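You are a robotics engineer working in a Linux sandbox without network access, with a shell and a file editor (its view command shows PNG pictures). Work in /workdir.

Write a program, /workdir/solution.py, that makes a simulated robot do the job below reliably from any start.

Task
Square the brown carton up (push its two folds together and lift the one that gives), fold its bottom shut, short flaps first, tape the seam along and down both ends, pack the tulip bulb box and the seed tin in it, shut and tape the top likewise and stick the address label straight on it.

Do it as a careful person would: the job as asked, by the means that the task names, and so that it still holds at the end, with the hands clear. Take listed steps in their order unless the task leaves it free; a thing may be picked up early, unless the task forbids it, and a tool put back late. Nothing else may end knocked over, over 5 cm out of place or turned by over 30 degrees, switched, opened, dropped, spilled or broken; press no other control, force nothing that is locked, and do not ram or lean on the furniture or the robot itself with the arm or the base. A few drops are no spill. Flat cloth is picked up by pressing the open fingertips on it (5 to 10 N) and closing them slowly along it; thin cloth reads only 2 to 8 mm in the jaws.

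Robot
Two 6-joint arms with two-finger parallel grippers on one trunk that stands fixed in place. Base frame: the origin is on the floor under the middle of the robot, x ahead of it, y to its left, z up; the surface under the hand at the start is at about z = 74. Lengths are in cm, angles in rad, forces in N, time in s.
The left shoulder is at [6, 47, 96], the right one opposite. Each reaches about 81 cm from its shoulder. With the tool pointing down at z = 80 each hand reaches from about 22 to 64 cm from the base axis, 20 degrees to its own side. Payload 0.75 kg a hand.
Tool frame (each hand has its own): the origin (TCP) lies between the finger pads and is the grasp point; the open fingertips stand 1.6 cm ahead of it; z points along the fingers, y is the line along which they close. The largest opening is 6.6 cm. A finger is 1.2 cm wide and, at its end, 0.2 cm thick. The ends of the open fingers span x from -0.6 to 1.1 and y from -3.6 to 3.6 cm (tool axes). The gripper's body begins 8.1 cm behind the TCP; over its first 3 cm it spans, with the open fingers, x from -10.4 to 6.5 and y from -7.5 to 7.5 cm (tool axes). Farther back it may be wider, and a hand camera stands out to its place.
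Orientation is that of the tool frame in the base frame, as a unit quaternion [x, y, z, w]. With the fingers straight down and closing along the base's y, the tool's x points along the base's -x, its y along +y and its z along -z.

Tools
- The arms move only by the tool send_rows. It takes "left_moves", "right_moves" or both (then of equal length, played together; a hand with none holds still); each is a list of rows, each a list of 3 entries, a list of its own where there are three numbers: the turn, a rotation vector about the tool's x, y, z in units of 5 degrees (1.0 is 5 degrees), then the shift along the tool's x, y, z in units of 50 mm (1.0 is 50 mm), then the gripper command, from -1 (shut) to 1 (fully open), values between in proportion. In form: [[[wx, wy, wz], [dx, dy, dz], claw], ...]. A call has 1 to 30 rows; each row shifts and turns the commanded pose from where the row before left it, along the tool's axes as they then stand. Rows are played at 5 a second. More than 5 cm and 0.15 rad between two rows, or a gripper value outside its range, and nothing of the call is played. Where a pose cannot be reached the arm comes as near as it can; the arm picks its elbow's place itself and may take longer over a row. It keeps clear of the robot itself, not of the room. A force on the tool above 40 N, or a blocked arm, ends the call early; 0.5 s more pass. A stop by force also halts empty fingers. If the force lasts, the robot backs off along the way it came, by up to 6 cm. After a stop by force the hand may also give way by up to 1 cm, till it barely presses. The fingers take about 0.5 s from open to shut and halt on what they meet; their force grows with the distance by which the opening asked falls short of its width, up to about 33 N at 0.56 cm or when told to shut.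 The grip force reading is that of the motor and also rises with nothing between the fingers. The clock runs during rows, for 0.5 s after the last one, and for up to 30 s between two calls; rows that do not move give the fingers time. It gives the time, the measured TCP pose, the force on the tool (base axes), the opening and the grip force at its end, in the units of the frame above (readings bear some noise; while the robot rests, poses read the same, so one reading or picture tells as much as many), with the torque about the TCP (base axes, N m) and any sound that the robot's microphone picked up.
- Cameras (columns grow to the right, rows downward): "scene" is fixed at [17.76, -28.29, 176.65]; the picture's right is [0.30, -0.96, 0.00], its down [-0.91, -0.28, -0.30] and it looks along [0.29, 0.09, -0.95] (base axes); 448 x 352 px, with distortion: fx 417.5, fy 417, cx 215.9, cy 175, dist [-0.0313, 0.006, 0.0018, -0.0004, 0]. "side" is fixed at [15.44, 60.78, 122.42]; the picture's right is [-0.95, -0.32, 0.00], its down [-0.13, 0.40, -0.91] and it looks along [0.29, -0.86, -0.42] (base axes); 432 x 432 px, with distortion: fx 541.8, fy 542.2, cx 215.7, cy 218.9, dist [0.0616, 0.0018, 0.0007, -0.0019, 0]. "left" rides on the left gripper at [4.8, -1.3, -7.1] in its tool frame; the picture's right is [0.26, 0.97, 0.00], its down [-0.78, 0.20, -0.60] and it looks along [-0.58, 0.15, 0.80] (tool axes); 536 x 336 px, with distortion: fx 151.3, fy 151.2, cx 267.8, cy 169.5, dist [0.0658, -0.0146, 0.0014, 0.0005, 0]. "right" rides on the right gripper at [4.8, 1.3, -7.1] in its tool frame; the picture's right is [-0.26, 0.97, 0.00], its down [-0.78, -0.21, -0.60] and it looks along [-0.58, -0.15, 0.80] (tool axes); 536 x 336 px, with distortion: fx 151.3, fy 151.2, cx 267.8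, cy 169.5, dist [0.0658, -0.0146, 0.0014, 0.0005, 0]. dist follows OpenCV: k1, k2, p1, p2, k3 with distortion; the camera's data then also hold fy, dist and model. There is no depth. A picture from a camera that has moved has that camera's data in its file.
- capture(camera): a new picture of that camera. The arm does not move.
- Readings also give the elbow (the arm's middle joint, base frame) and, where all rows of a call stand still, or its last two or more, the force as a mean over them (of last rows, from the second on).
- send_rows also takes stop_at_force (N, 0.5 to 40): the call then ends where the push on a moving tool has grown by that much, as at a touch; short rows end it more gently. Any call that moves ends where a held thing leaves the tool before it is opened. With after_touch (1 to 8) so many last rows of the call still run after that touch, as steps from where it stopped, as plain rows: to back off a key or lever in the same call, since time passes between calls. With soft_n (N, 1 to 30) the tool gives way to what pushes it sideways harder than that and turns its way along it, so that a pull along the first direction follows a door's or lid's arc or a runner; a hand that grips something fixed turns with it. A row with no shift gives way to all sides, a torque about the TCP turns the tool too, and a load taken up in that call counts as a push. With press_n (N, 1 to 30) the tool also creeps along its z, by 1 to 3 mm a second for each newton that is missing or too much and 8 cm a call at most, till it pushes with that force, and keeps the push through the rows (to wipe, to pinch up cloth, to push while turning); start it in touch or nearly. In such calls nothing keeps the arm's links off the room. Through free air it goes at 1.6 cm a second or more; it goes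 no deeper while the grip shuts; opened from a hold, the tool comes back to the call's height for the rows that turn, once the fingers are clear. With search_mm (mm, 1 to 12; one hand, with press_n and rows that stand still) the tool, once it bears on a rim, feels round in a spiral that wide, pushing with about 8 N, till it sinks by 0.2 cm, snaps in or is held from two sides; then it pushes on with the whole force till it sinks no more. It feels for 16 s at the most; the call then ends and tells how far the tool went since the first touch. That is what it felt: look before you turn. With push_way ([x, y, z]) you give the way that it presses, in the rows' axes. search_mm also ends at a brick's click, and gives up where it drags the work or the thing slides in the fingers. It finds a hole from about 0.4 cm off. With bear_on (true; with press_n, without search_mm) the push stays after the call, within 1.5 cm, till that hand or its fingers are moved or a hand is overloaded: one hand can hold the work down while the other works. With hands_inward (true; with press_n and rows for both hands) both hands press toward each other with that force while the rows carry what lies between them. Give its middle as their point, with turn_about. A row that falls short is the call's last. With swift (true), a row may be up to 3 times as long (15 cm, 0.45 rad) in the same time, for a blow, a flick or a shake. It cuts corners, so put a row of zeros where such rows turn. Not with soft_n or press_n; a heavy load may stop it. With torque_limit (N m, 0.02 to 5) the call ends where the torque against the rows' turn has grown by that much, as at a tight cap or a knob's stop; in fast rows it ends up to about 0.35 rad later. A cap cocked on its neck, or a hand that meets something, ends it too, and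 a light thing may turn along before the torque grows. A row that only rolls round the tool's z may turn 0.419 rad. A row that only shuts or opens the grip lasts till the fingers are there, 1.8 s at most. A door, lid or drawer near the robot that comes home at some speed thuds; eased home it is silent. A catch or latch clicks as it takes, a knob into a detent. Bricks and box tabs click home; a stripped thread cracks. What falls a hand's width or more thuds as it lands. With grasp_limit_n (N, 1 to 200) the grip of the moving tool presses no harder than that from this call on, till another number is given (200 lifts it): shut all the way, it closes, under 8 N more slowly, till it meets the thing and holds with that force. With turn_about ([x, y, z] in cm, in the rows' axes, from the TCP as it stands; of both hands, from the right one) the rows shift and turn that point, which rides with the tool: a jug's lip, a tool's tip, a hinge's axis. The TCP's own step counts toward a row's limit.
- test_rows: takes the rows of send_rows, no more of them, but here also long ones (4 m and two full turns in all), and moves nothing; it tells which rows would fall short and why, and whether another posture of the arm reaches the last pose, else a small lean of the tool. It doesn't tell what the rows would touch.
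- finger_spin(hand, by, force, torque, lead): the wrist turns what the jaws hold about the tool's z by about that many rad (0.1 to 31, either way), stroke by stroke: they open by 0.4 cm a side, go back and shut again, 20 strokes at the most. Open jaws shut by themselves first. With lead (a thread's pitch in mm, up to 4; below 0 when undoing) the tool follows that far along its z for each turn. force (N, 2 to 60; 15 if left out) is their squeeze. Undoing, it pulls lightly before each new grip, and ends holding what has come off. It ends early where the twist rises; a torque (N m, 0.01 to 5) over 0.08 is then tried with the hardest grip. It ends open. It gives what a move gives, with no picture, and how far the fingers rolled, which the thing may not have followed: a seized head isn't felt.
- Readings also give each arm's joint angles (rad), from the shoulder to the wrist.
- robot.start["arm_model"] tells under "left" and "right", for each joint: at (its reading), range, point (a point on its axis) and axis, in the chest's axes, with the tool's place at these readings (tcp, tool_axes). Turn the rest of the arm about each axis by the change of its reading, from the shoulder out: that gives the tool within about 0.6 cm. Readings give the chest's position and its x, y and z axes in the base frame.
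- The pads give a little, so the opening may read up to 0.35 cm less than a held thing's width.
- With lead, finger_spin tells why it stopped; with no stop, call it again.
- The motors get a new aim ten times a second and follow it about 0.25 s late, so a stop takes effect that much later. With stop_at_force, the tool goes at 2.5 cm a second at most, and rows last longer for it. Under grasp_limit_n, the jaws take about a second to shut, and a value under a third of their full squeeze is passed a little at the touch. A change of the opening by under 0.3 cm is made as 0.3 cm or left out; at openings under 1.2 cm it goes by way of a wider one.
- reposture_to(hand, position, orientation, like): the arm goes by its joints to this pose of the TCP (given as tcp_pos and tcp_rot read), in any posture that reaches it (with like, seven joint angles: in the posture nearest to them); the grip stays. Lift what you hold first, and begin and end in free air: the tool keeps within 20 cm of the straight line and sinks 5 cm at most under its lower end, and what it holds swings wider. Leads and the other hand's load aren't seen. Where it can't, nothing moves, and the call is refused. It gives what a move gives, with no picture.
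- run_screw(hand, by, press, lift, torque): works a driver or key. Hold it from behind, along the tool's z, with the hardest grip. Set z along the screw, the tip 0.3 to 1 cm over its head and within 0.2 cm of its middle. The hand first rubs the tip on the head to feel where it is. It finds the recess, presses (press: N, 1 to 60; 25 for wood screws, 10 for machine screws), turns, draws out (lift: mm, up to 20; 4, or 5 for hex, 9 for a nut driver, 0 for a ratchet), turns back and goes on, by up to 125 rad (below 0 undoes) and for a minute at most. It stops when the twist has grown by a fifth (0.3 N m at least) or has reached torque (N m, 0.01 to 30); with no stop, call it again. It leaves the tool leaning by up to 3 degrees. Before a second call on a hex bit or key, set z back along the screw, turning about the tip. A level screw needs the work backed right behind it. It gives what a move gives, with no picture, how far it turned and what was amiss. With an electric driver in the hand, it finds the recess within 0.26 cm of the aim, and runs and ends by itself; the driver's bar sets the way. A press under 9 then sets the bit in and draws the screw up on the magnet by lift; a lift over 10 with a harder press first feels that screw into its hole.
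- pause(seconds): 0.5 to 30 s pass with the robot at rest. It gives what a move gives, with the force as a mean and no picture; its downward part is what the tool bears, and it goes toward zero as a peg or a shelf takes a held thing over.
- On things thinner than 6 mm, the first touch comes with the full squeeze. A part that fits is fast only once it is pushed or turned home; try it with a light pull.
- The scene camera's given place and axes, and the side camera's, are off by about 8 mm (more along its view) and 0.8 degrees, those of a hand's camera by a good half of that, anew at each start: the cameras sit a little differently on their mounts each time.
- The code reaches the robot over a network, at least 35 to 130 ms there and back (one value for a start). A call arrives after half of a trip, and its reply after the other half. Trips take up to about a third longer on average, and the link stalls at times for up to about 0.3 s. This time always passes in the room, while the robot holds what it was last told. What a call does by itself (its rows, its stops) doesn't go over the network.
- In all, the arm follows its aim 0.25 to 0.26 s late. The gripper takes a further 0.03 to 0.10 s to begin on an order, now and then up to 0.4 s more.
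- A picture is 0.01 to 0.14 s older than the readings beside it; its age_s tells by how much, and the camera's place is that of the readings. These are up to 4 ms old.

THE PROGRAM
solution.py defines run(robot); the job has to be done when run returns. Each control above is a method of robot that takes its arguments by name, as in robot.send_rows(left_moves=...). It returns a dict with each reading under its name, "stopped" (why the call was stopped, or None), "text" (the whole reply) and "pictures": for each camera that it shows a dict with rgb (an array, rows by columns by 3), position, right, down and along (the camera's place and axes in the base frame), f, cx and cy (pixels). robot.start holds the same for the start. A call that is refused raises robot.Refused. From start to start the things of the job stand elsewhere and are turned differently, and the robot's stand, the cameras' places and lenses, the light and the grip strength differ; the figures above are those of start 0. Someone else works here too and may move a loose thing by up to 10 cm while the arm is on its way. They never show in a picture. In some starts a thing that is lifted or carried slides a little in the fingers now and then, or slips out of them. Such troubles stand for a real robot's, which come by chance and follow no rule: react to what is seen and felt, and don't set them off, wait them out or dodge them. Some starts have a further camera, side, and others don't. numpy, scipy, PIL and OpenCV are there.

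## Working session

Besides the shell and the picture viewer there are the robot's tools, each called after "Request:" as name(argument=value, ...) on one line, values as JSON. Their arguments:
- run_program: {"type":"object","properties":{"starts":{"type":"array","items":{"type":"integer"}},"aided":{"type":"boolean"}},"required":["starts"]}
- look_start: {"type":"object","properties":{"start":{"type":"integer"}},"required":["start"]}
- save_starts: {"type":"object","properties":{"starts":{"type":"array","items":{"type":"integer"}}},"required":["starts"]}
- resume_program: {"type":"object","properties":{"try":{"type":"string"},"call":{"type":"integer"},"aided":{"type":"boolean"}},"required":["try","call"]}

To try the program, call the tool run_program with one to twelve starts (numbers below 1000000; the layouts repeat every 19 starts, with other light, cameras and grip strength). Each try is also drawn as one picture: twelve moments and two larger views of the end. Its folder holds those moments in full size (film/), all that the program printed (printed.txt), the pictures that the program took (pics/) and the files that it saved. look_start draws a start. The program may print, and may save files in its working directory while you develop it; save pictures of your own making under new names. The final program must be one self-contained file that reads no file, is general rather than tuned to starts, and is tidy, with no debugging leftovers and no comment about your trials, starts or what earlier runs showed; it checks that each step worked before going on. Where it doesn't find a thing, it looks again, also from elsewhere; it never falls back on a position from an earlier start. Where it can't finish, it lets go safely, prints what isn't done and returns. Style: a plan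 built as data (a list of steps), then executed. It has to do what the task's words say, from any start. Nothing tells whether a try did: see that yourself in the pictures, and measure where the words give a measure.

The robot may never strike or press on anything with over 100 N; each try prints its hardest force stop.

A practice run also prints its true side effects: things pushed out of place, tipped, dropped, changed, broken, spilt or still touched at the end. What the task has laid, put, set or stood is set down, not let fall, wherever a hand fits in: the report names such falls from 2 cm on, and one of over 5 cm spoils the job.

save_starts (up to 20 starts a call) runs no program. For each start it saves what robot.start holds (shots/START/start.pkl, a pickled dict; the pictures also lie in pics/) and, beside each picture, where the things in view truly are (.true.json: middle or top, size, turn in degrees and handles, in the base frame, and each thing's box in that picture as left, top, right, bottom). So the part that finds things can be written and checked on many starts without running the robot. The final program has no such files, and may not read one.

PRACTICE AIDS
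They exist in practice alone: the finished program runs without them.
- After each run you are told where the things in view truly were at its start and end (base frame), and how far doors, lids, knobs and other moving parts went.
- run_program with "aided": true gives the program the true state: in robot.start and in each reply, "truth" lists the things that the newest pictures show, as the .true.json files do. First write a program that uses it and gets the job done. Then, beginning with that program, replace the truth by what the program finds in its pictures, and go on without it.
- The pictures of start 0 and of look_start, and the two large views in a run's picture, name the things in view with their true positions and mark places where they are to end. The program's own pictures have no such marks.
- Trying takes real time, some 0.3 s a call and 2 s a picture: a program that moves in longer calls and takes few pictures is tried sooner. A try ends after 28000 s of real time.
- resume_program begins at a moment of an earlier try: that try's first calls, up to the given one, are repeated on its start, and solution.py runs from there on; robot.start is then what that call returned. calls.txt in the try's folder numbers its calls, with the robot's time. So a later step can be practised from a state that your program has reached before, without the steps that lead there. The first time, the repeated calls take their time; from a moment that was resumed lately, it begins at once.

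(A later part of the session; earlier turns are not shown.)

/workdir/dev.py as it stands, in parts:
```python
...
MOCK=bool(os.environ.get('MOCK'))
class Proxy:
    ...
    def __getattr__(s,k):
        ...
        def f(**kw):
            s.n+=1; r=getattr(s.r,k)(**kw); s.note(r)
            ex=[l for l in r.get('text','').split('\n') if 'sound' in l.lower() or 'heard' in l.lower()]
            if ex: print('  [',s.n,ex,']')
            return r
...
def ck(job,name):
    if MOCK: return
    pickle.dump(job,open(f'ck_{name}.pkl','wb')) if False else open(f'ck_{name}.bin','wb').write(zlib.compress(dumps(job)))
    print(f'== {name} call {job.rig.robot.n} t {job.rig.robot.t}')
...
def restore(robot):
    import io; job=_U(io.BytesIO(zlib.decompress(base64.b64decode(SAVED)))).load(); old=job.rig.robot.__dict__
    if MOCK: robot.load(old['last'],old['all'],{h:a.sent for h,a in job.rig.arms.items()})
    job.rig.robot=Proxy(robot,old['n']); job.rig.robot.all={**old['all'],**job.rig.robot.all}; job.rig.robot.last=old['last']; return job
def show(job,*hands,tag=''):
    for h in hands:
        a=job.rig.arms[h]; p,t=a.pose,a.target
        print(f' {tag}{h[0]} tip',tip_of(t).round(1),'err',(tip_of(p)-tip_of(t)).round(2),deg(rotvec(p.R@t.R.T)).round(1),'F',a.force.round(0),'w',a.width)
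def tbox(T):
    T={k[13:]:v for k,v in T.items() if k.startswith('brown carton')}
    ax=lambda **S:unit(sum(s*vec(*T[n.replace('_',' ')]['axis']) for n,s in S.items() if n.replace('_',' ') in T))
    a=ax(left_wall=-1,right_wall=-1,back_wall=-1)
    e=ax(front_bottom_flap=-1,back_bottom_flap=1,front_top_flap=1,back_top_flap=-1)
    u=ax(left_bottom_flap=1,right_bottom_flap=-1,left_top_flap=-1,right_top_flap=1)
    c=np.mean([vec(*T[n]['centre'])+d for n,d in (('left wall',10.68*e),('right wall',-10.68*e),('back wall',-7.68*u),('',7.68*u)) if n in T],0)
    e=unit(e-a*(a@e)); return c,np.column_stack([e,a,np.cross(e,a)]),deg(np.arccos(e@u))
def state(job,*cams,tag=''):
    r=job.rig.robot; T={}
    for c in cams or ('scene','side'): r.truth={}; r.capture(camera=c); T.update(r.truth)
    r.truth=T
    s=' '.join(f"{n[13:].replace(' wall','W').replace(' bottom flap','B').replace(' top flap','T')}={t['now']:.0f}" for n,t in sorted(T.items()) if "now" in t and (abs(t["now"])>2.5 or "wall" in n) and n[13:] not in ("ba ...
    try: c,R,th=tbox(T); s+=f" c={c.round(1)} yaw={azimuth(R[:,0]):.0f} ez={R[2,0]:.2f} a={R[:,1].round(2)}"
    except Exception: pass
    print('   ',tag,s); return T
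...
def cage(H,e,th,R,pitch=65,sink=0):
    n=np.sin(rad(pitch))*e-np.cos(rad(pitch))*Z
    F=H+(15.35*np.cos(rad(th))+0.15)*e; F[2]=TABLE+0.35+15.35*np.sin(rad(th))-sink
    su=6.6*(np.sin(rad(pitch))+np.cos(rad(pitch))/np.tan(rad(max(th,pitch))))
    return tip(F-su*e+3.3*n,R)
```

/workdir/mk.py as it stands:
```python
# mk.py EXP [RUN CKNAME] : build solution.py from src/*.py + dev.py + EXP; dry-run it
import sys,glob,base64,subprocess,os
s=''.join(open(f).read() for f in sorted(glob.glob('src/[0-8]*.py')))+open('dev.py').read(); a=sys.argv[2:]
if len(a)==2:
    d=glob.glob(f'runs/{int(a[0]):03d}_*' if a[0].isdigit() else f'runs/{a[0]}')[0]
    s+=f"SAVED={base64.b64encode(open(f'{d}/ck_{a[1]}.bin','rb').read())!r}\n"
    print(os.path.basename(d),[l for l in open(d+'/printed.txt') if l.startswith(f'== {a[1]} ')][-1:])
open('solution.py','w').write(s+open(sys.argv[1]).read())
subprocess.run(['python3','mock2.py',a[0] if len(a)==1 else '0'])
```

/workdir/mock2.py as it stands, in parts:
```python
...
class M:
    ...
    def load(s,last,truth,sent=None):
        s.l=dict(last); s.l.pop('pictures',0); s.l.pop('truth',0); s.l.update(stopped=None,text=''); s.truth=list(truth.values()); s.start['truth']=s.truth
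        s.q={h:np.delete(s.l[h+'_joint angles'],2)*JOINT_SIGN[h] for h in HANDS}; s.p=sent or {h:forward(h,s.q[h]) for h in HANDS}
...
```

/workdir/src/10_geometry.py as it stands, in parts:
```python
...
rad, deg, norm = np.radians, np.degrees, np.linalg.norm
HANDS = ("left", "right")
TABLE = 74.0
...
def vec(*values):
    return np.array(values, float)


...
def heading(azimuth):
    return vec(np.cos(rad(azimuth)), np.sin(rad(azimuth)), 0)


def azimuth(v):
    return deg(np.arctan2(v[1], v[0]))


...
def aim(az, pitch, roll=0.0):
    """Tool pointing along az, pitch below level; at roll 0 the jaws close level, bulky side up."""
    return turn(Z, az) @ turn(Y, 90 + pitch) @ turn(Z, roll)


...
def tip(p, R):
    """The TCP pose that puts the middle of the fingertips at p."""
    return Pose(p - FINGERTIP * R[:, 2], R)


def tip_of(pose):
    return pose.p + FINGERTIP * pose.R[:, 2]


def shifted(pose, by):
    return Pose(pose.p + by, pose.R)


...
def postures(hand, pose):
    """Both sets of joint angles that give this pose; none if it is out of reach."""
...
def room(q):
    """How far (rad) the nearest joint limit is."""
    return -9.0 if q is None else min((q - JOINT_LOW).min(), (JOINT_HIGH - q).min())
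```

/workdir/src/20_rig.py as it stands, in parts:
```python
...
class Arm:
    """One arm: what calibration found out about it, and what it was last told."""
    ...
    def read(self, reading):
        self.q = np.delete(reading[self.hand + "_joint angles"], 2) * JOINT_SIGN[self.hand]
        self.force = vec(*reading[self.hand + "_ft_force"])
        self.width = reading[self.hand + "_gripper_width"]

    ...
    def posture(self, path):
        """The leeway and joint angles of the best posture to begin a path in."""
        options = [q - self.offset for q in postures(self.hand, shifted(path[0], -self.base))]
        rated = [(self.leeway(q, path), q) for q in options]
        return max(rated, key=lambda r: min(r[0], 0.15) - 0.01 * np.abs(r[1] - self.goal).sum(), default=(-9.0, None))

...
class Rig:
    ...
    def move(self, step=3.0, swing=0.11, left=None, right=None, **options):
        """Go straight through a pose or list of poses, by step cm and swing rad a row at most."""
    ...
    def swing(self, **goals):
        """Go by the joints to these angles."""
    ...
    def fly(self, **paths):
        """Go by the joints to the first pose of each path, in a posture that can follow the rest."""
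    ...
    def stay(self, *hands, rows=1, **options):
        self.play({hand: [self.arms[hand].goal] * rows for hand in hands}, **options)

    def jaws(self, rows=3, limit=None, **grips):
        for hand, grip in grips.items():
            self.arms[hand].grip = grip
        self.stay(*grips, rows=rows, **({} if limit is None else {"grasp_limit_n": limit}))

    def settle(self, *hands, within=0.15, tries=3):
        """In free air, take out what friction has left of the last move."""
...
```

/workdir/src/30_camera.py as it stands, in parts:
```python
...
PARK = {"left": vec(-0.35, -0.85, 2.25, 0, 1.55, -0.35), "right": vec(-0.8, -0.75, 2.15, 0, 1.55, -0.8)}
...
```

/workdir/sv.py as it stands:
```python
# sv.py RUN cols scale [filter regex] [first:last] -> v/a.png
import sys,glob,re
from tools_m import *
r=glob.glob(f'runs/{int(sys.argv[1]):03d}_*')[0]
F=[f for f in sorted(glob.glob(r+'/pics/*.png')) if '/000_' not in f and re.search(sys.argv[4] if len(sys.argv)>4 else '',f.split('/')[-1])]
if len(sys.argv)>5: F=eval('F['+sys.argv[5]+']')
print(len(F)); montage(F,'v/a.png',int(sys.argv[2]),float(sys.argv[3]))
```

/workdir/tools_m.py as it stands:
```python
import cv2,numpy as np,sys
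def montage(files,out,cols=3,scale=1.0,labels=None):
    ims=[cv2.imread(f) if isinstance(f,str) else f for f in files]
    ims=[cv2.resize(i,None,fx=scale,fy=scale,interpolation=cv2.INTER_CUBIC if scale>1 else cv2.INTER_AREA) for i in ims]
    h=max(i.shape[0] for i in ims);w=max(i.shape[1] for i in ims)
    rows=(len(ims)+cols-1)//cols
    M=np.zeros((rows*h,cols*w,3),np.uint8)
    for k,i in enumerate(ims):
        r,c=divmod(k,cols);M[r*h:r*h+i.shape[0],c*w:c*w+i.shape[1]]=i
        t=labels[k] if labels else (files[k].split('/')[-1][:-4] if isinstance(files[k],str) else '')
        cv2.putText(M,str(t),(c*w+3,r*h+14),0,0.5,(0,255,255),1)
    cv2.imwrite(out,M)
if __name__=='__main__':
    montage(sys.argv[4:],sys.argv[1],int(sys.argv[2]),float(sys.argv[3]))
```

Request:
resume_program(try="035_start4", call=81, aided=true)

```text
start 4: the program ran to its end; ended at 154 s after 22 calls; force stops 0; side effects: none; picture: runs/036_start4/film.png
truly, at the start (base frame, cm): brown carton middle [36.9, -9.4, 74.2], turned -96.0 degrees; tulip bulb box middle [34.3, 11.4, 77.5], turned -30.0 degrees; brown carton inside top [32.4, -8.9, 81.8], turned -96.0 degrees; seed tin middle [30.4, 23.0, 77.7], turned 141.0 degrees; address label middle [55.1, 17.2, 81.5], turned -88.0 degrees; brown carton left wall middle [37.2, -6.4, 74.8], turned to 2.0 degrees (shut 90.0, open 0.0); brown carton left bottom flap middle [28.8, -5.5, 74.8], turned to 0.0 degrees (shut 90.0, open 0.0); brown carton front bottom flap middle [28.0, -8.4, 74.2], turned to 0.0 degrees (shut 90.0, open 0.0); brown carton back wall middle [35.3, -24.3, 75.1], turned to 178.0 degrees (shut 90.0, open 0.0); brown carton left top flap middle [45.6, -7.3, 74.8], turned to 0.0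 degrees (shut 90.0, open 0.0); brown carton back bottom flap middle [26.4, -23.3, 75.1], turned to 0.0 degrees (shut 90.0, open 0.0); brown carton front top flap middle [45.7, -10.3, 74.2], turned to 0.0 degrees (shut 90.0, open 0.0); brown carton right wall middle [35.0, -27.3, 74.4], turned to 2.0 degrees (shut 90.0, open 0.0); brown carton back top flap middle [44.1, -25.2, 75.1], turned to 0.0 degrees (shut 90.0, open 0.0); brown carton right bottom flap middle [26.5, -26.4, 74.4], turned to -0.0 degrees (shut 90.0, open 0.0); label feeder middle [57.7, 17.3, 77.7], turned -88.0 degrees
truly, at the end (base frame, cm): brown carton middle [36.9, 1.4, 74.2], turned -92.0 degrees; tulip bulb box middle [41.5, 23.2, 77.5], turned -40.0 degrees; brown carton inside top [32.4, 1.6, 81.8], turned -92.0 degrees; seed tin middle [30.4, 23.0, 77.7], turned 141.0 degrees; address label middle [55.1, 17.2, 81.5], turned -88.0 degrees
truly, parts that move: brown carton left wall turns from 90 (shut) to 0 (open) degrees: 2 at the start, 2 to 101 on the way, 43.1 at the end; brown carton left bottom flap turns from 90 (shut) to 0 (open) degrees: 0 at the start, 0 to 0 on the way, -0 at the end; brown carton front bottom flap turns from 90 (shut) to 0 (open) degrees: 0 at the start, 0 to 1.1 on the way, 1 at the end; brown carton back wall turns from 90 (shut) to 0 (open) degrees: 178 at the start, 79 to 178 on the way, 136.9 at the end; brown carton left top flap turns from 90 (shut) to 0 (open) degrees: 0 at the start, 0 to 0 on the way, -0 at the end; brown carton back bottom flap turns from 90 (shut) to 0 (open) degrees: 0 at the start, 0 to 0 on the way, 0 at the end; brown carton front top flap turns from 90 (shut) to 0 (open) degrees: 0 at the start, 0 to 0.4 on the way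, 0.4 at the end; brown carton right wall turns from 90 (shut) to 0 (open) degrees: 2 at the start, 2 to 101 on the way, 43.1 at the end
 l tip [38.3  1.7 74.1] err [-0.32 -0.39  0.39] [ 0.4 -1.2 -1.4] F [-1.  2.  0.] w 0.0
 r tip [ 36.  -24.5  84.7] err [0.5  0.35 1.  ] [ 1.2 -1.2 -0.8] F [ 0. -2. -3.] w 6.6
     leftW=57 c=[ 36.8 -13.2  80.7] yaw=-95 ez=-0.01 a=[ 1.   -0.08  0.  ]
 l tip [38.3  1.7 74.1] err [0.18 0.14 0.13] [ 0.8 -1.  -0.7] F [ 0.  3. -3.] w 0.0
 r tip [ 36.7 -17.   87.5] err [0.76 0.07 0.98] [ 1.2 -1.1 -1. ] F [-3. -6.  3.] w 6.6
     leftW=89 c=[37.4 -8.6 82.1] yaw=-95 ez=0.01 a=[ 1.   -0.08  0.01]
 l tip [37.6 -6.2 74.4] err [ 0.73 -0.79  1.61] [-1.8 -0.4  1.1] F [-4.  9. -1.] w 0.0
 r tip [ 36.  -24.6  87.5] err [0.5  0.2  1.16] [ 1.4 -1.2 -1.1] F [ 4. -2.  2.] w 6.6
     leftW=101 c=[ 36.9 -16.7  82.8] yaw=-97 ez=-0.09 a=[ 0.99 -0.12  0.02]
 r tip [ 36.  -24.6  87.5] err [0.46 0.   1.1 ] [ 1.1 -1.2 -1. ] F [ 3. -1.  8.] w 6.6
     leftW=64 c=[ 36.1 -13.2  81.2] yaw=-93 ez=0.00 a=[ 1.   -0.06  0.  ]
 r tip [ 36.4 -20.8  86.6] err [-0.22  0.18  0.04] [-0.4 -0.3  1.1] F [-4. -3.  1.] w 6.56
     leftW=59 c=[36.2 -9.5 80.8] yaw=-92 ez=0.00 a=[ 1.   -0.04  0.  ]
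 r tip [ 36.7 -17.   83. ] err [-0.04  0.21  0.12] [-0.3 -0.6  0.8] F [-3. -4.  2.] w 6.56
     leftW=41 c=[36.7 -4.2 79.3] yaw=-92 ez=0.00 a=[ 1.   -0.04  0.  ]
     leftW=43 c=[36.7 -4.  79.5] yaw=-92 ez=0.00 a=[ 1.   -0.04  0.  ]
     leftW=43 c=[36.7 -4.  79.5] yaw=-92 ez=0.00 a=[ 1.   -0.04  0.  ]
     
== tube call 103 t 154.1
```

```bash
cd /workdir && cat lay.py | head -40; python3 lay.py; ls -t v | head -3
```

```text
import json,glob,numpy as np,cv2
from lib0 import *
def truth(i):
    T={}
    for f in glob.glob(f'shots/{i}/pics/000_*.true.json'):
        d=json.load(open(f)); d=d['things'] if isinstance(d,dict) else d
        T.update({t['name']:t for t in d})
    return T
if __name__=='__main__':
  S=2.2; ims=[]
  for i in range(19):
    T=truth(i); im=np.full((int(70*S),int(125*S),3),255,np.uint8)
    P=lambda p:(int((45-p[1])*S),int((80-p[0])*S))
    def rect(c,yaw,x0,x1,y0,y1,col):
        R=rz(rad(yaw)); cv2.polylines(im,[np.int32([P(A(*c)+R@A(x,y,0)) for x,y in ((x0,y0),(x1,y0),(x1,y1),(x0,y1))])],True,col,1)
    for x in (20,40,60): cv2.line(im,P((x,45)),P((x,-80)),(225,225,225))
    for y in (20,0,-20,-40,-60): cv2.line(im,P((10,y)),P((80,y)),(225,225,225) if y else (180,180,180))
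    s=f'{i}:'
    for n,t in T.items():
        if n=='brown carton': rect(t['centre'],t['yaw'],-10.7,25.8,-12.5,12.5,(0,90,160))
        if n=='tulip bulb box': rect(t['centre'],t['yaw'],-6.5,6.5,-2.6,2.6,(200,0,200))
        if n=='seed tin': cv2.circle(im,P(t['centre']),int(2.75*S),(0,160,0))
        if n=='label feeder': rect(t['centre'],t['yaw'],-6,6,-5.9,5.9,(200,0,0))
        if n=='red tape gun': rect(t['centre'],t['yaw'],-15.3,15.3,-6.2,6.2,(0,0,255))
    cv2.putText(im,str(i),(3,14),0,.5,(0,0,0)); im[-1]=0; im[:,-1]=0; ims.append(im)
    if i<2: print(T.get('red tape gun'))
  ims.append(ims[0]*0+255)
  cv2.imwrite('v/a.png',np.vstack([np.hstack(ims[i:i+4]) for i in range(0,20,4)]))
{'name': 'red tape gun', 'centre': [49.5, -60.9, 76.9], 'size': [30.7, 12.5, 5.8], 'yaw': -7.0, 'tilt': 0, 'foot_top_z': [74.0, 79.8], 'handles': [[40.0, -61.4, 76.9]]}
{'name': 'red tape gun', 'centre': [48.9, -60.1, 76.9], 'size': [30.7, 12.5, 5.8], 'yaw': 10.0, 'tilt': 0, 'foot_top_z': [74.0, 79.8], 'handles': [[40.0, -63.4, 76.9]]}
a.png
b.png
c.png
```

View /workdir/v/a.png

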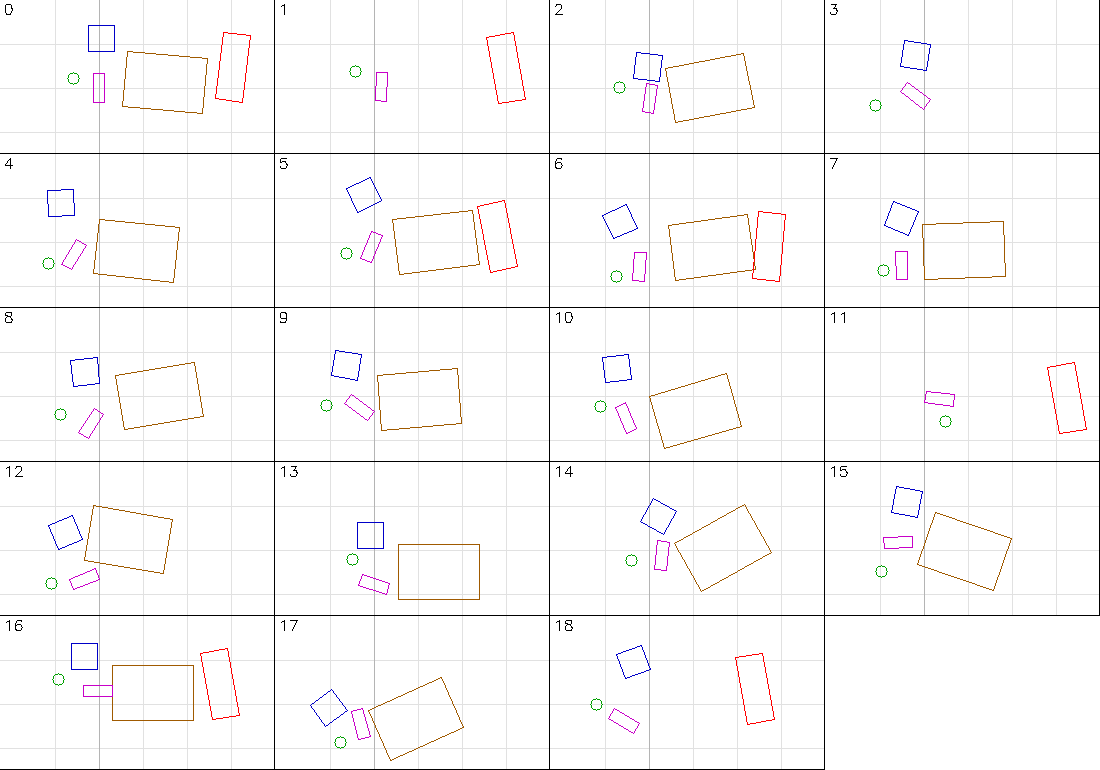

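```bash
cd /workdir
cat > e.py <<'E'
@safe
def run(robot):
    job=restore(robot); rig=job.rig; r=rig.robot; T=r.all
    P=rig.left.target; yaw=azimuth(P.R[:,2]); e=heading(yaw); L=tip_of(P)+0.3*e; L[2]=TABLE; H=L+21.38*e; RR=aim(yaw+180,65,90)
    l=lambda d,z,p=30:tip(L+d*e+z*Z,aim(yaw,p,0))
    rig.move(left=[shifted(P,-1.5*e+1*Z),shifted(P,-2*e+12*Z)],push={'left':0*e}); rig.left.grip=1
    rig.fly(left=[l(0,12),l(-2,1)]); rig.move(left=l(-1.5,3)); 
    rig.move(left=l(-1,0.9),right=shifted(cage(H,e,24,RR),2.2*e),step=1.5,push={'left':-3*Z}); show(job,'left')
    rig.move(left=l(0,0.9),right=cage(H,e,26,RR),step=1.5); show(job,'left'); state(job,'scene')
    for th0,th1,P in ((30,55,2),(60,100,1.5)):
        A=np.arange(th0,th1+1,5)
        rig.move(left=[l(0-0.5*x/100,0.9) for x in A],right=[cage(H,e,x,RR,sink=0.8) for x in A],step=1,push={'left':0.8*P*e-3*Z,'right':-P*e}); show(job,*HANDS); state(job,'scene')
    s=8
    rig.move(left=l(-0.5+s,1.4),right=cage(H+s*e,e,100,RR,sink=0.8),step=1,push={'left':1.5*e}); H=H+s*e; show(job,*HANDS); state(job,'scene')
    rig.stay('right',rows=2,push={'right':-2*e-6*Z}); show(job,'right')
    rig.move(left=[l(2,2.5),l(-4,12),l(-8,20)],push={'left':0*e},step=2); state(job,'scene')
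    for A in (np.arange(105,116,5),np.arange(120,136,5)):
        rig.move(right=[cage(H,e,x,RR,sink=0.8) for x in A],step=1,hold=2); show(job,'right'); state(job,'scene')
    rig.move(right=[cage(H,e,x,RR,sink=0.5) for x in np.arange(130,99,-5)],step=1,push={'right':0*e}); state(job,'scene')
    P=rig.right.target; rig.move(right=shifted(P,-8*P.R[:,2])); state(job,'scene'); rig.swing(**PARK); state(job); ck(job,'tube')
E
python3 mk.py e.py 35 half
```

```text
mock ok, calls 15 rows 207 min room 0.278
035_start4 ['== half call 81 t 124.6\n']
```

Request:
resume_program(try="035_start4", call=81, aided=true)

```text
start 4: the program ran to its end; ended at 163 s after 26 calls; force stops 0; side effects: none; picture: runs/037_start4/film.png
truly, at the start (base frame, cm): brown carton middle [36.9, -9.4, 74.2], turned -96.0 degrees; tulip bulb box middle [34.3, 11.4, 77.5], turned -30.0 degrees; brown carton inside top [32.4, -8.9, 81.8], turned -96.0 degrees; seed tin middle [30.4, 23.0, 77.7], turned 141.0 degrees; address label middle [55.1, 17.2, 81.5], turned -88.0 degrees; brown carton left wall middle [37.2, -6.4, 74.8], turned to 2.0 degrees (shut 90.0, open 0.0); brown carton left bottom flap middle [28.8, -5.5, 74.8], turned to 0.0 degrees (shut 90.0, open 0.0); brown carton front bottom flap middle [28.0, -8.4, 74.2], turned to 0.0 degrees (shut 90.0, open 0.0); brown carton back wall middle [35.3, -24.3, 75.1], turned to 178.0 degrees (shut 90.0, open 0.0); brown carton left top flap middle [45.6, -7.3, 74.8], turned to 0.0 degrees (shut 90.0, open 0.0); brown carton back bottom flap middle [26.4, -23.3, 75.1], turned to 0.0 degrees (shut 90.0, open 0.0); brown carton front top flap middle [45.7, -10.3, 74.2], turned to 0.0 degrees (shut 90.0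, open 0.0); brown carton right wall middle [35.0, -27.3, 74.4], turned to 2.0 degrees (shut 90.0, open 0.0); brown carton back top flap middle [44.1, -25.2, 75.1], turned to 0.0 degrees (shut 90.0, open 0.0); brown carton right bottom flap middle [26.5, -26.4, 74.4], turned to -0.0 degrees (shut 90.0, open 0.0); label feeder middle [57.7, 17.3, 77.7], turned -88.0 degrees
truly, at the end (base frame, cm): brown carton middle [36.5, -16.4, 74.2], turned -94.0 degrees; tulip bulb box middle [41.5, 23.2, 77.5], turned -40.0 degrees; seed tin middle [30.4, 23.0, 77.7], turned 141.0 degrees; address label middle [55.1, 17.2, 81.5], turned -88.0 degrees; brown carton right bottom flap middle [27.1, -27.4, 81.8], turned to -0.0 degrees (shut 90.0, open 0.0); brown carton right wall middle [35.6, -28.0, 81.8], turned to 82.7 degrees (shut 90.0, open 0.0)
truly, parts that move: brown carton left wall turns from 90 (shut) to 0 (open) degrees: 2 at the start, 2 to 135 on the way, 83.1 at the end; brown carton left bottom flap turns from 90 (shut) to 0 (open) degrees: 0 at the start, 0 to 0 on the way, -0 at the end; brown carton front bottom flap turns from 90 (shut) to 0 (open) degrees: 0 at the start, 0 to 0.1 on the way, 0.1 at the end; brown carton back wall turns from 90 (shut) to 0 (open) degrees: 178 at the start, 45 to 178 on the way, 96.9 at the end; brown carton left top flap turns from 90 (shut) to 0 (open) degrees: 0 at the start, 0 to 0 on the way, -0 at the end; brown carton back bottom flap turns from 90 (shut) to 0 (open) degrees: 0 at the start, 0 to 0 on the way, 0 at the end; brown carton front top flap turns from 90 (shut) to 0 (open) degrees: 0 at the start, 0 to 0.4 on the way, 0.4 at the end; brown carton right wall turns from 90 (shut) to 0 (open) degrees: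 2 at the start, 2 to 135 on the way, 82.7 at the end
 l tip [38.4  2.4 74.9] err [ 0.07 -0.91  1.07] [-0.5 -1.3 -0.2] F [-4.  3.  3.] w 6.6
 l tip [38.3  1.4 74.9] err [ 0.15 -0.8   0.96] [-0.5 -1.5 -0.4] F [-4.  3.  3.] w 6.6
     leftW=25 c=[ 36.6 -15.4  77.6] yaw=-94 ez=0.00 a=[ 1.   -0.07  0.  ]
 l tip [38.3  1.7 74.9] err [ 0.29 -0.91  1.01] [-0.6 -0.8  0.2] F [1. 2. 3.] w 6.6
 r tip [ 36.  -24.5  84.7] err [0.4  0.53 1.03] [ 1.3 -1.  -0.4] F [ 1. -2. -3.] w 6.6
     leftW=56 c=[ 36.8 -13.   80.6] yaw=-95 ez=0.00 a=[ 1.   -0.08  0.  ]
 l tip [38.4  1.9 74.9] err [ 0.37 -0.8   0.9 ] [-0.6 -1.4 -0.1] F [ 2.  0. -1.] w 6.6
 r tip [ 36.9 -14.9  87.3] err [0.24 0.33 0.72] [ 0.7 -0.5 -0.3] F [-4. -5.  1.] w 6.6
     leftW=106 c=[37.1 -7.7 81.7] yaw=-95 ez=0.02 a=[ 1.   -0.08  0.  ]
 l tip [37.7 -6.  75.4] err [ 0.25 -1.13  1.8 ] [-1.6 -1.2  0.2] F [-4.  6.  2.] w 6.6
 r tip [ 36.2 -22.8  87.3] err [0.21 0.45 0.75] [ 1.3 -0.8 -0.3] F [ 4.  1. -1.] w 6.6
     leftW=112 c=[ 36.4 -16.2  81.3] yaw=-95 ez=0.00 a=[ 1.   -0.08  0.  ]
 r tip [ 36.2 -22.8  87.3] err [-0.22 -0.01  0.36] [ 0.  -0.5  0.4] F [ 3. -1. -0.] w 6.58
     leftW=108 c=[ 36.2 -16.2  81.5] yaw=-95 ez=0.00 a=[ 1.   -0.08  0.  ]
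 r tip [ 36.4 -19.8  86.1] err [-0.21  0.36  0.2 ] [-0.1 -0.7  0.8] F [-2. -2.  2.] w 6.58
     leftW=120 c=[ 36.4 -13.6  80.9] yaw=-94 ez=0.00 a=[ 1.   -0.07  0.  ]
 r tip [ 36.7 -17.   83. ] err [0.13 0.31 0.77] [ 0.4 -0.7  0.4] F [-5. -7. 15.] w 6.54
     leftW=135 c=[ 36.9 -11.2  79.6] yaw=-94 ez=0.00 a=[ 1.   -0.07  0.  ]
     leftW=98 c=[ 36.6 -15.3  81.8] yaw=-94 ez=0.00 a=[ 1.   -0.07  0.  ]
     leftW=83 c=[ 36.4 -17.3  81.8] yaw=-94 ez=0.00 a=[ 1.   -0.07  0.  ]
     
== tube call 107 t 162.5
```

```bash
cd /workdir
cp e.py e_square.py; cat > e.py <<'E'
@safe
def run(robot):
    job=restore(robot); rig=job.rig; r=rig.robot; T=r.all
    c,R,th=tbox({k:v for k,v in T.items() if k in ('brown carton','brown carton left wall','brown carton back wall','brown carton back bottom flap','brown carton back top flap','brown carton left bottom flap','brown carton left top flap')}); print(c,th)
    c=vec(36.4,-17.3,81.8); th=83; yaw=-94; e=heading(yaw); a=heading(yaw+90)
    top=c+7.68*np.cos(rad(th))*e+7.68*np.sin(rad(th))*Z
    g=lambda d,p,z=0:tip(top+d*a+z*Z,aim(yaw+90,p,90))
    C=vec(38,-14,0); Y2=-65; a2=heading(Y2+90); f=lambda z,p=90:tip(C+7.68*a2+z*Z,aim(Y2+90,p,90))
    rig.right.grip=1
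    rig.fly(right=[g(-15,25,10),g(-14.5,20),g(-3.5,0),g(-3.5,0,10),f(99),f(90)])
    rig.move(right=g(-14.5,20)); rig.settle('right'); show(job,'right')
    rig.move(right=[g(-9,10),g(-3.8,0)],step=1.5); rig.settle('right'); show(job,'right'); state(job,'scene')
    rig.jaws(rows=6,limit=15,right=-1); show(job,'right'); state(job,'scene')
    rig.move(right=[g(-3.8,10,8),g(-2,40,10.5),f(99,70),f(94)],push={'right':0.9*Z}); rig.settle('right'); show(job,'right'); state(job)
    rig.move(right=f(90),step=0.7,hold=1,push={'right':0*Z}); show(job,'right'); state(job,'scene')
    rig.jaws(right=0); rig.move(right=f(103)); rig.swing(**PARK); T=state(job); ck(job,'stand')
    for k,v in T.items():
        if 'carton' in k and 'flap' not in k: print(v)
E
python3 mk.py e.py 37 tube
```

```text
[ 36.42 -17.28  81.8 ] 83.06566219423883

  File "solution.py", line 644, in run
    try: f(robot)
         ~^^^^^^^
  File "solution.py", line 664, in run
    rig.fly(right=[g(-15,25,10),g(-14.5,20),g(-3.5,0),g(-3.5,0,10),f(99),f(90)])
    ~~~~~~~^^^^^^^^^^^^^^^^^^^^^^^^^^^^^^^^^^^^^^^^^^^^^^^^^^^^^^^^^^^^^^^^^^^^^
  File "solution.py", line 319, in fly
    raise Trouble(f"the {hand} hand cannot work at {path[0].p.round()}")
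<run_path>.Trouble: the right hand cannot work at [ 20. -17. 100.]

037_start4 ['== tube call 107 t 162.5\n']
```

Request:
resume_program(try="037_start4", call=107, aided=true)

```text
start 4: the program ran to its end; ended at 163 s after 0 calls; force stops 0; side effects: none; picture: runs/038_start4/film.png
truly, at the start (base frame, cm): brown carton middle [36.9, -9.4, 74.2], turned -96.0 degrees; tulip bulb box middle [34.3, 11.4, 77.5], turned -30.0 degrees; brown carton inside top [32.4, -8.9, 81.8], turned -96.0 degrees; seed tin middle [30.4, 23.0, 77.7], turned 141.0 degrees; address label middle [55.1, 17.2, 81.5], turned -88.0 degrees; brown carton left wall middle [37.2, -6.4, 74.8], turned to 2.0 degrees (shut 90.0, open 0.0); brown carton left bottom flap middle [28.8, -5.5, 74.8], turned to 0.0 degrees (shut 90.0, open 0.0); brown carton front bottom flap middle [28.0, -8.4, 74.2], turned to 0.0 degrees (shut 90.0, open 0.0); brown carton back wall middle [35.3, -24.3, 75.1], turned to 178.0 degrees (shut 90.0, open 0.0); brown carton left top flap middle [45.6, -7.3, 74.8], turned to 0.0 degrees (shut 90.0, open 0.0); brown carton back bottom flap middle [26.4, -23.3, 75.1], turned to 0.0 degrees (shut 90.0, open 0.0); brown carton front top flap middle [45.7, -10.3, 74.2], turned to 0.0 degrees (shut 90.0, open 0.0); brown carton right wall middle [35.0, -27.3, 74.4], turned to 2.0 degrees (shut 90.0, open 0.0); brown carton back top flap middle [44.1, -25.2, 75.1], turned to 0.0 degrees (shut 90.0, open 0.0); brown carton right bottom flap middle [26.5, -26.4, 74.4], turned to -0.0 degrees (shut 90.0, open 0.0); label feeder middle [57.7, 17.3, 77.7], turned -88.0 degrees
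truly, at the end (base frame, cm): brown carton middle [36.5, -16.4, 74.2], turned -94.0 degrees; tulip bulb box middle [41.5, 23.2, 77.5], turned -40.0 degrees; seed tin middle [30.4, 23.0, 77.7], turned 141.0 degrees; address label middle [55.1, 17.2, 81.5], turned -88.0 degrees; brown carton right bottom flap middle [27.1, -27.4, 81.8], turned to -0.0 degrees (shut 90.0, open 0.0); brown carton right wall middle [35.6, -28.0, 81.8], turned to 82.7 degrees (shut 90.0, open 0.0)
truly, parts that move: brown carton left wall turns from 90 (shut) to 0 (open) degrees: 2 at the start, 2 to 135 on the way, 83.1 at the end; brown carton left bottom flap turns from 90 (shut) to 0 (open) degrees: 0 at the start, 0 to 0 on the way, -0 at the end; brown carton front bottom flap turns from 90 (shut) to 0 (open) degrees: 0 at the start, 0 to 0.1 on the way, 0.1 at the end; brown carton back wall turns from 90 (shut) to 0 (open) degrees: 178 at the start, 45 to 178 on the way, 96.9 at the end; brown carton left top flap turns from 90 (shut) to 0 (open) degrees: 0 at the start, 0 to 0 on the way, -0 at the end; brown carton back bottom flap turns from 90 (shut) to 0 (open) degrees: 0 at the start, 0 to 0 on the way, 0 at the end; brown carton front top flap turns from 90 (shut) to 0 (open) degrees: 0 at the start, 0 to 0.4 on the way, 0.4 at the end; brown carton right wall turns from 90 (shut) to 0 (open) degrees: 2 at the start, 2 to 135 on the way, 82.7 at the end
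[ 36.42 -17.28  81.8 ] 83.06566219423883
FAIL Trouble('the right hand cannot work at [ 20. -17. 100.]') [664, 319] rig.fly(right=[g(-15,25,10),g(-14.5,20),g(-3.5,0),g(-3.5,0,10),f(99),f
```

```bash
cd /workdir && cat core.py; cat > t1.py <<'E'
from core import *
import pickle
st=pickle.load(open('shots/0/start.pkl','rb')); A={h:Arm(h,st) for h in HANDS}
for cx,cy,yaw in ((36.4,-17.3,-94),(36,-22,-90),(36,-22,-75),(33,-22,-65),(45,-25,-105)):
  e=heading(yaw); a=heading(yaw+90); top=vec(cx,cy,89.5)
  for roll in (90,-90):
    g=lambda d,p,z=0:tip(top+d*a+z*Z,aim(yaw+90,p,roll))
    for h in HANDS:
      P=[g(-15,25,10),g(-14.5,20),g(-3.5,0),g(-3.5,0,10),g(5,45,10),g(7,90,10),g(7,90)]
      if roll==90: print(cx,cy,yaw,h,[[round(room(q),2) for q in postures(h,p)] for p in P])
      print('   ',roll,h,round(A[h].posture(P)[0],2),round(A[h].posture(P[1:])[0],2))
E
python3 t1.py | sed 's/np.float64//g'
```

```text
import glob as _g
exec(''.join(open(f).read() for f in sorted(_g.glob('/workdir/src/[0-8]*.py')))+open('/workdir/dev.py').read())
36.4 -17.3 -94 left [[], [], [], [], [], [], []]
    90 left -9.0 -9.0
36.4 -17.3 -94 right [[(0.54), (0.35)], [(0.81), (0.45)], [(0.63), (0.3)], [(0.69), (0.32)], [(0.0), (0.76)], [(0.63), (-0.09)], [(0.75), (-0.09)]]
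    90 right -0.09 -0.09
    -90 left -9.0 -9.0
    -90 right 0.43 0.43
36 -22 -90 left [[], [], [], [], [], [], []]
    90 left -9.0 -9.0
36 -22 -90 right [[(0.56), (0.38)], [(0.64), (0.49)], [(0.66), (0.3)], [(0.64), (0.36)], [(0.09), (0.77)], [(0.69), (-0.09)], [(0.84), (-0.09)]]
    90 right -0.09 -0.09
    -90 left -9.0 -9.0
    -90 right 0.4 0.4
36 -22 -75 left [[], [], [], [], [], [], []]
    90 left -9.0 -9.0
36 -22 -75 right [[(0.44), (0.47)], [(0.32), (0.32)], [(0.46), (0.26)], [(0.43), (0.43)], [(0.4), (0.66)], [(0.67), (-0.09)], [(0.82), (-0.09)]]
    90 right -0.09 -0.09
    -90 left -9.0 -9.0
    -90 right 0.3 0.3
33 -22 -65 left [[], [], [], [], [], [], []]
    90 left -9.0 -9.0
33 -22 -65 right [[(0.33), (0.33)], [(0.14), (0.14)], [(0.31), (0.15)], [(0.28), (0.28)], [(0.6), (0.55)], [(0.7), (-0.09)], [(0.88), (-0.09)]]
    90 right -0.09 -0.09
    -90 left -9.0 -9.0
    -90 right 0.14 0.14
45 -25 -105 left [[], [], [], [], [], [], []]
    90 left -9.0 -9.0
45 -25 -105 right [[(0.5), (0.44)], [(0.86), (0.51)], [(0.63), (0.34)], [(0.76), (0.39)], [(0.09), (0.75)], [(0.56), (-0.09)], [(0.66), (-0.09)]]
    90 right -0.09 -0.09
    -90 left -9.0 -9.0
    -90 right 0.42 0.42
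```

```bash
cd /workdir && sed -i 's/aim(yaw+90,p,90)/aim(yaw+90,p,-90)/; s/aim(Y2+90,p,90)/aim(Y2+90,p,-90)/' e.py && python3 mk.py e.py 37 tube
```

```text
mock ok, calls 15 rows 129 min room 0.019
037_start4 ['== tube call 107 t 162.5\n']
```

Request:
resume_program(try="037_start4", call=107, aided=true)

```text
start 4: the program ran to its end; ended at 189 s after 17 calls; force stops 1, the hardest at 42 N; side effects: order carton back is still touched; order carton back bottom is still touched; picture: runs/039_start4/film.png
truly, at the start (base frame, cm): brown carton middle [36.9, -9.4, 74.2], turned -96.0 degrees; tulip bulb box middle [34.3, 11.4, 77.5], turned -30.0 degrees; brown carton inside top [32.4, -8.9, 81.8], turned -96.0 degrees; seed tin middle [30.4, 23.0, 77.7], turned 141.0 degrees; address label middle [55.1, 17.2, 81.5], turned -88.0 degrees; brown carton left wall middle [37.2, -6.4, 74.8], turned to 2.0 degrees (shut 90.0, open 0.0); brown carton left bottom flap middle [28.8, -5.5, 74.8], turned to 0.0 degrees (shut 90.0, open 0.0); brown carton front bottom flap middle [28.0, -8.4, 74.2], turned to 0.0 degrees (shut 90.0, open 0.0); brown carton back wall middle [35.3, -24.3, 75.1], turned to 178.0 degrees (shut 90.0, open 0.0); brown carton left top flap middle [45.6, -7.3, 74.8], turned to 0.0 degrees (shut 90.0, open 0.0); brown carton back bottom flap middle [26.4, -23.3, 75.1], turned to 0.0 degrees (shut 90.0, open 0.0); brown carton front top flap middle [45.7, -10.3, 74.2], turned to 0.0 degrees (shut 90.0, open 0.0); brown carton right wall middle [35.0, -27.3, 74.4], turned to 2.0 degrees (shut 90.0, open 0.0); brown carton back top flap middle [44.1, -25.2, 75.1], turned to 0.0 degrees (shut 90.0, open 0.0);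 brown carton right bottom flap middle [26.5, -26.4, 74.4], turned to -0.0 degrees (shut 90.0, open 0.0); label feeder middle [57.7, 17.3, 77.7], turned -88.0 degrees
truly, at the end (base frame, cm): brown carton middle [27.2, -15.8, 87.7], turned -67.0 degrees; tulip bulb box middle [41.5, 23.2, 77.5], turned -40.0 degrees; brown carton inside top [34.5, -12.7, 91.6], turned -67.0 degrees; seed tin middle [30.4, 23.0, 77.7], turned 141.0 degrees; address label middle [55.1, 17.2, 81.5], turned -88.0 degrees; brown carton back bottom flap middle [42.2, -10.6, 95.5], turned to 0.1 degrees (shut 90.0, open 0.0); brown carton back wall middle [41.7, -10.8, 86.6], turned to 94.5 degrees (shut 90.0, open 0.0); brown carton right bottom flap middle [39.2, -22.9, 95.6], turned to -0.0 degrees (shut 90.0, open 0.0); brown carton left bottom flap middle [30.8, -3.3, 95.6], turned to -0.0 degrees (shut 90.0, open 0.0); brown carton right wall middle [38.7, -23.1, 87.2], turned to 85.5 degrees (shut 90.0, open 0.0); brown carton back top flap middle [41.3, -11.0, 77.8], turned to -1.8 degrees (shut 90.0, open 0.0); brown carton left wall middle [30.2, -3.5, 87.2], turned to 85.5 degrees (shut 90.0, open 0.0); brown carton front bottom flap middle [27.8, -15.6, 96.5], turned to 0.1 degrees (shut 90.0, open 0.0); brown carton right top flap middle [38.2, -23.4, 78.7], turned to -0.8 degrees (shut 90.0, open 0.0); brown carton left top flap middle [29.7, -3.8, 78.7], turned to 1.1 degrees (shut 90.0, open 0.0); brown carton front top flap middle [26.7, -16.0, 78.8], turned to 1.0 degrees (shut 90.0, open 0.0)
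truly, parts that move: brown carton left wall turns from 90 (shut) to 0 (open) degrees: 2 at the start, 2 to 85.7 on the way, 85.5 at the end; brown carton left bottom flap turns from 90 (shut) to 0 (open) degrees: 0 at the start, 0 to 0 on the way, -0 at the end; brown carton front bottom flap turns from 90 (shut) to 0 (open) degrees: 0 at the start, 0 to 0.1 on the way, 0.1 at the end; brown carton back wall turns from 90 (shut) to 0 (open) degrees: 178 at the start, 94.3 to 178 on the way, 94.5 at the end; brown carton left top flap turns from 90 (shut) to 0 (open) degrees: 0 at the start, 0 to 1.1 on the way, 1.1 at the end; brown carton back bottom flap turns from 90 (shut) to 0 (open) degrees: 0 at the start, -8.5 to 0.2 on the way, 0.1 at the end; brown carton front top flap turns from 90 (shut) to 0 (open) degrees: 0 at the start, 0 to 1 on the way, 1 at the end; brown carton right wall turns from 90 (shut) to 0 (open) degrees: 2 at the start, 2 to 85.7 on the way, 85.5 at the end
[ 36.42 -17.28  81.8 ] 83.06566219423883
 r tip [ 21.9 -17.2  89.4] err [-0.01  0.02 -0.02] [ 0.3 -0.1 -0.2] F [-0.  0.  1.] w 6.56
 r tip [ 32.5 -18.   89.4] err [-5.45  0.29  0.07] [ 0.6 10.4 -0.3] F [-0. -4.  1.] w 6.56
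     leftW=83 c=[ 36.4 -17.4  81.8] yaw=-94 ez=0.00 a=[ 1.   -0.07  0.  ]
 r tip [ 32.5 -18.   89.4] err [-5.42  0.32  0.12] [ 0.9 10.  -0.2] F [ 1. -4.  2.] w 0.32
     backB=-4 leftW=83 c=[ 36.5 -17.4  81.8] yaw=-95 ez=0.00 a=[ 1.   -0.08  0.  ]
 r tip [ 45.  -10.8  94. ] err [-2.51 -0.43 -1.15] [ 1.2  7.  -1.1] F [ 4. -3. 21.] w 0.28
     backT=-3 leftW=86 c=[ 34.6 -13.2  87.3] yaw=-67 ez=-0.00 a=[-0.08 -0.03 -1.  ]
FAIL Stopped('stopped in row 7 (right hand): the force on the tool passed its limit at 42 N (the readings are from after the stop); the commanded pose is now the measured one') [669, 279] rig.move(right=f(90),step=0.7,hold=1,push={'right':0*Z}); show(job,'ri
```

```bash
cd /workdir && python3 - <<'E'
import pickle,zlib
from core import *
import io
class U(pickle.Unpickler):
    def persistent_load(s,n): return globals()[n]
j=U(io.BytesIO(zlib.decompress(open('runs/037_start4/ck_tube.bin','rb').read()))).load()
print(j.rig.robot.__dict__['last'].keys()); print(j.rig.robot.__dict__['last']['text'][:900])
E
grep -n -i "short\|reach" lib0.py | head; python3 sv.py 39 4 0.8
```

```text
dict_keys(['stopped', 'text', 't', 'left_tcp_pos', 'left_tcp_rot', 'left_ft_force', 'left_moment', 'left_gripper_width', 'left_finger_force', 'left_joint angles', 'left_elbow', 'right_tcp_pos', 'right_tcp_rot', 'right_ft_force', 'right_moment', 'right_gripper_width', 'right_finger_force', 'right_joint angles', 'right_elbow', "left joints allow a turn about the tool's z of", "right joints allow a turn about the tool's z of", 'chest position', 'chest axes', 'truth'])
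t: 162.5
left_tcp_pos: [19.03, 41.83, 106.21]
left_tcp_rot: [-0.009, 0.993, -0.054, 0.109]
left_ft_force: [2.4, -0.1, 2.0]
left_moment: [-0.1, -0.09, 0.01]
left_gripper_width: 6.6
left_finger_force: 0.0
left_joint angles: [0.339, -0.911, 0.0, 2.264, 0.028, 1.548, 0.358]
left_elbow: [-12.9, 53.7, 119.1]
right_tcp_pos: [17.53, -59.38, 107.74]
right_tcp_rot: [0.001, 0.994, -0.071, 0.079]
right_ft_force: [2.5, -0.7, 1.7]
right_moment: [-0.07, -0.14, 0.04]
right_gripper_width: 6.56
right_finger_force: 0.1
right_joint angles: [-0.852, -0.775, 0.0, 2.157, 0.026, 1.55, -0.846]
right_elbow: [-5.01, -34.4, 121.59]
left joints allow a turn about the tool's z of: [3.316, -2.618]
right joints allow a turn about the tool's z of: [3.84, -2.094]
chest position: [-0.01, 0.0, 95.99]
chest axes: [[1.0, 0.0, 0.0], [0.0, 1.0, 0.0], [0.0, 0.0, 1.0]]
65:                if margin(q2)<0: raise RuntimeError(f'{h} unreachable {p} {q2}')
90:            if margin(Q[h])<0: raise RuntimeError(f'{h} unreachable {T[h][0]} {Q[h]}')
5
```

View /workdir/v/a.png

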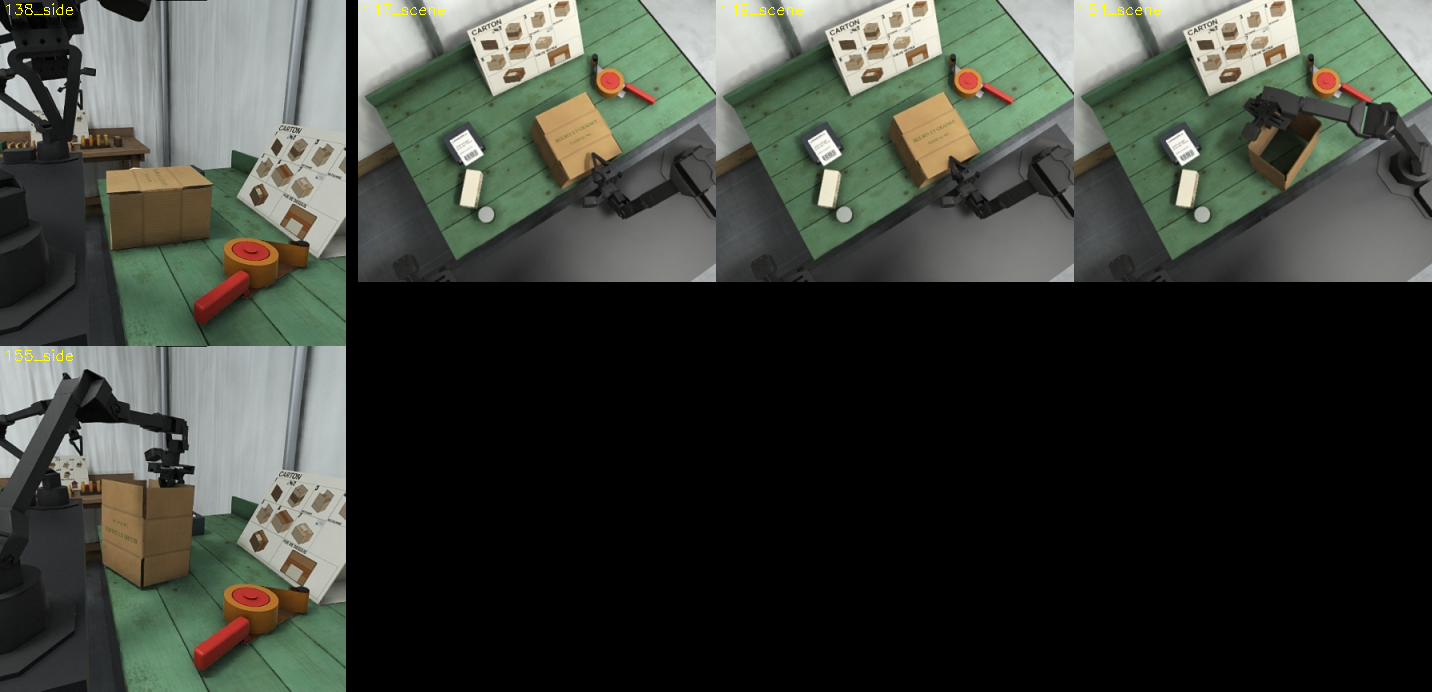

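```bash
cd /workdir
python3 - <<'E'
s=open('dev.py').read()
s=s.replace("""ex=[l for l in r.get('text','').split('\\n') if 'sound' in l.lower() or 'heard' in l.lower()]""",
"""ex=[l[:260] for l in r.get('text','').split('\\n') if l.strip() and not l.startswith(('t:','left_','right_','left joints','right joints','chest ','truth','picture'))] if k!='capture' else []""")
s+='''
def carton(job,*cams):
    T=state(job,*cams); g=lambda n:vec(*T['brown carton'+n]['centre'])
    if MOCK: return vec(38,-14,86.55),-65
    try: c,R,th=tbox(T); return c,azimuth(R[:,0])
    except Exception: print('no box',list(T)); raise
'''
open('dev.py','w').write(s)
E
cat > e.py <<'E'
@safe
def run(robot):
    job=restore(robot); rig=job.rig; r=rig.robot; T=r.all
    c=vec(36.4,-17.3,81.8); th=83; yaw=-94; e=heading(yaw); a=heading(yaw+90)
    hinge=c+7.68*np.cos(rad(th))*e+7.68*np.sin(rad(th))*Z-5.15*a
    def g(d,p,z=0): R=aim(yaw+90,p,-90); return tip(hinge+d*R[:,2]+z*Z,R)
    C=vec(38,-14,0); Y2=-65; a2=heading(Y2+90); f=lambda z,p=87:tip(C+7.68*a2+z*Z,aim(Y2+90,p,-90))
    rig.right.grip=1
    rig.fly(right=[g(-10,25,6),g(-9.5,20,-2),g(-1.2,13),g(-1.2,13,10),f(101),f(93)])
    rig.move(right=g(-9.5,20,-2)); rig.settle('right')
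    rig.move(right=[g(-5,15,-0.5),g(-1.2,13)],step=1.5); show(job,'right')
    rig.jaws(rows=6,limit=15,right=-1); state(job,'scene')
    rig.move(right=[g(-1.2,13,8),g(0,40,12),f(101,70),f(96)],push={'right':0.9*Z}); rig.settle('right'); show(job,'right'); state(job)
    rig.move(right=f(92.7),step=0.7,hold=1,push={'right':0*Z}); show(job,'right')
    rig.jaws(right=0); rig.move(right=f(103)); rig.swing(**PARK); c,yaw=carton(job); ck(job,'stand')
    e=heading(yaw); a=heading(yaw+90); rig.left.grip=rig.right.grip=-1
    def sh(s,phi,rr,out=0,up=0):
        return tip(c+4.75*Z-2.5*a+s*(10.68+out-rr*np.sin(rad(phi))+0.4*np.cos(rad(phi)))*e+(rr*np.cos(rad(phi))+0.4*np.sin(rad(phi))+up)*Z,aim(yaw+90+90*s,68,90*s))
    both=lambda *A,**k:dict(left=[sh(-1,*x) for x in A],right=[sh(1,*x) for x in A])
    rig.fly(**both((0,6,3,8),(0,6,2),(135,3.5))); rig.move(**both((0,6,2))); rig.settle(*HANDS)
    rig.move(step=1,**both(*[(p,np.interp(p,(0,90,135),(6,4.5,3.5))) for p in (0,15,30,45)])); show(job,*HANDS); state(job,'scene')
    rig.move(step=1,**both(*[(p,np.interp(p,(0,90,135),(6,4.5,3.5))) for p in (60,75,90)])); show(job,*HANDS); state(job,'scene')
    rig.move(step=1,hold=1,**both(*[(p,np.interp(p,(0,90,135),(6,4.5,3.5))) for p in (105,120,135,145)])); show(job,*HANDS); state(job,'scene')
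    rig.move(**both((90,3.5,0,3),(90,3.5,2,12))); c,yaw=carton(job); ck(job,'short')
E
python3 mk.py e.py 37 tube
```

```text
mock ok, calls 21 rows 218 min room 0.244
037_start4 ['== tube call 107 t 162.5\n']
```

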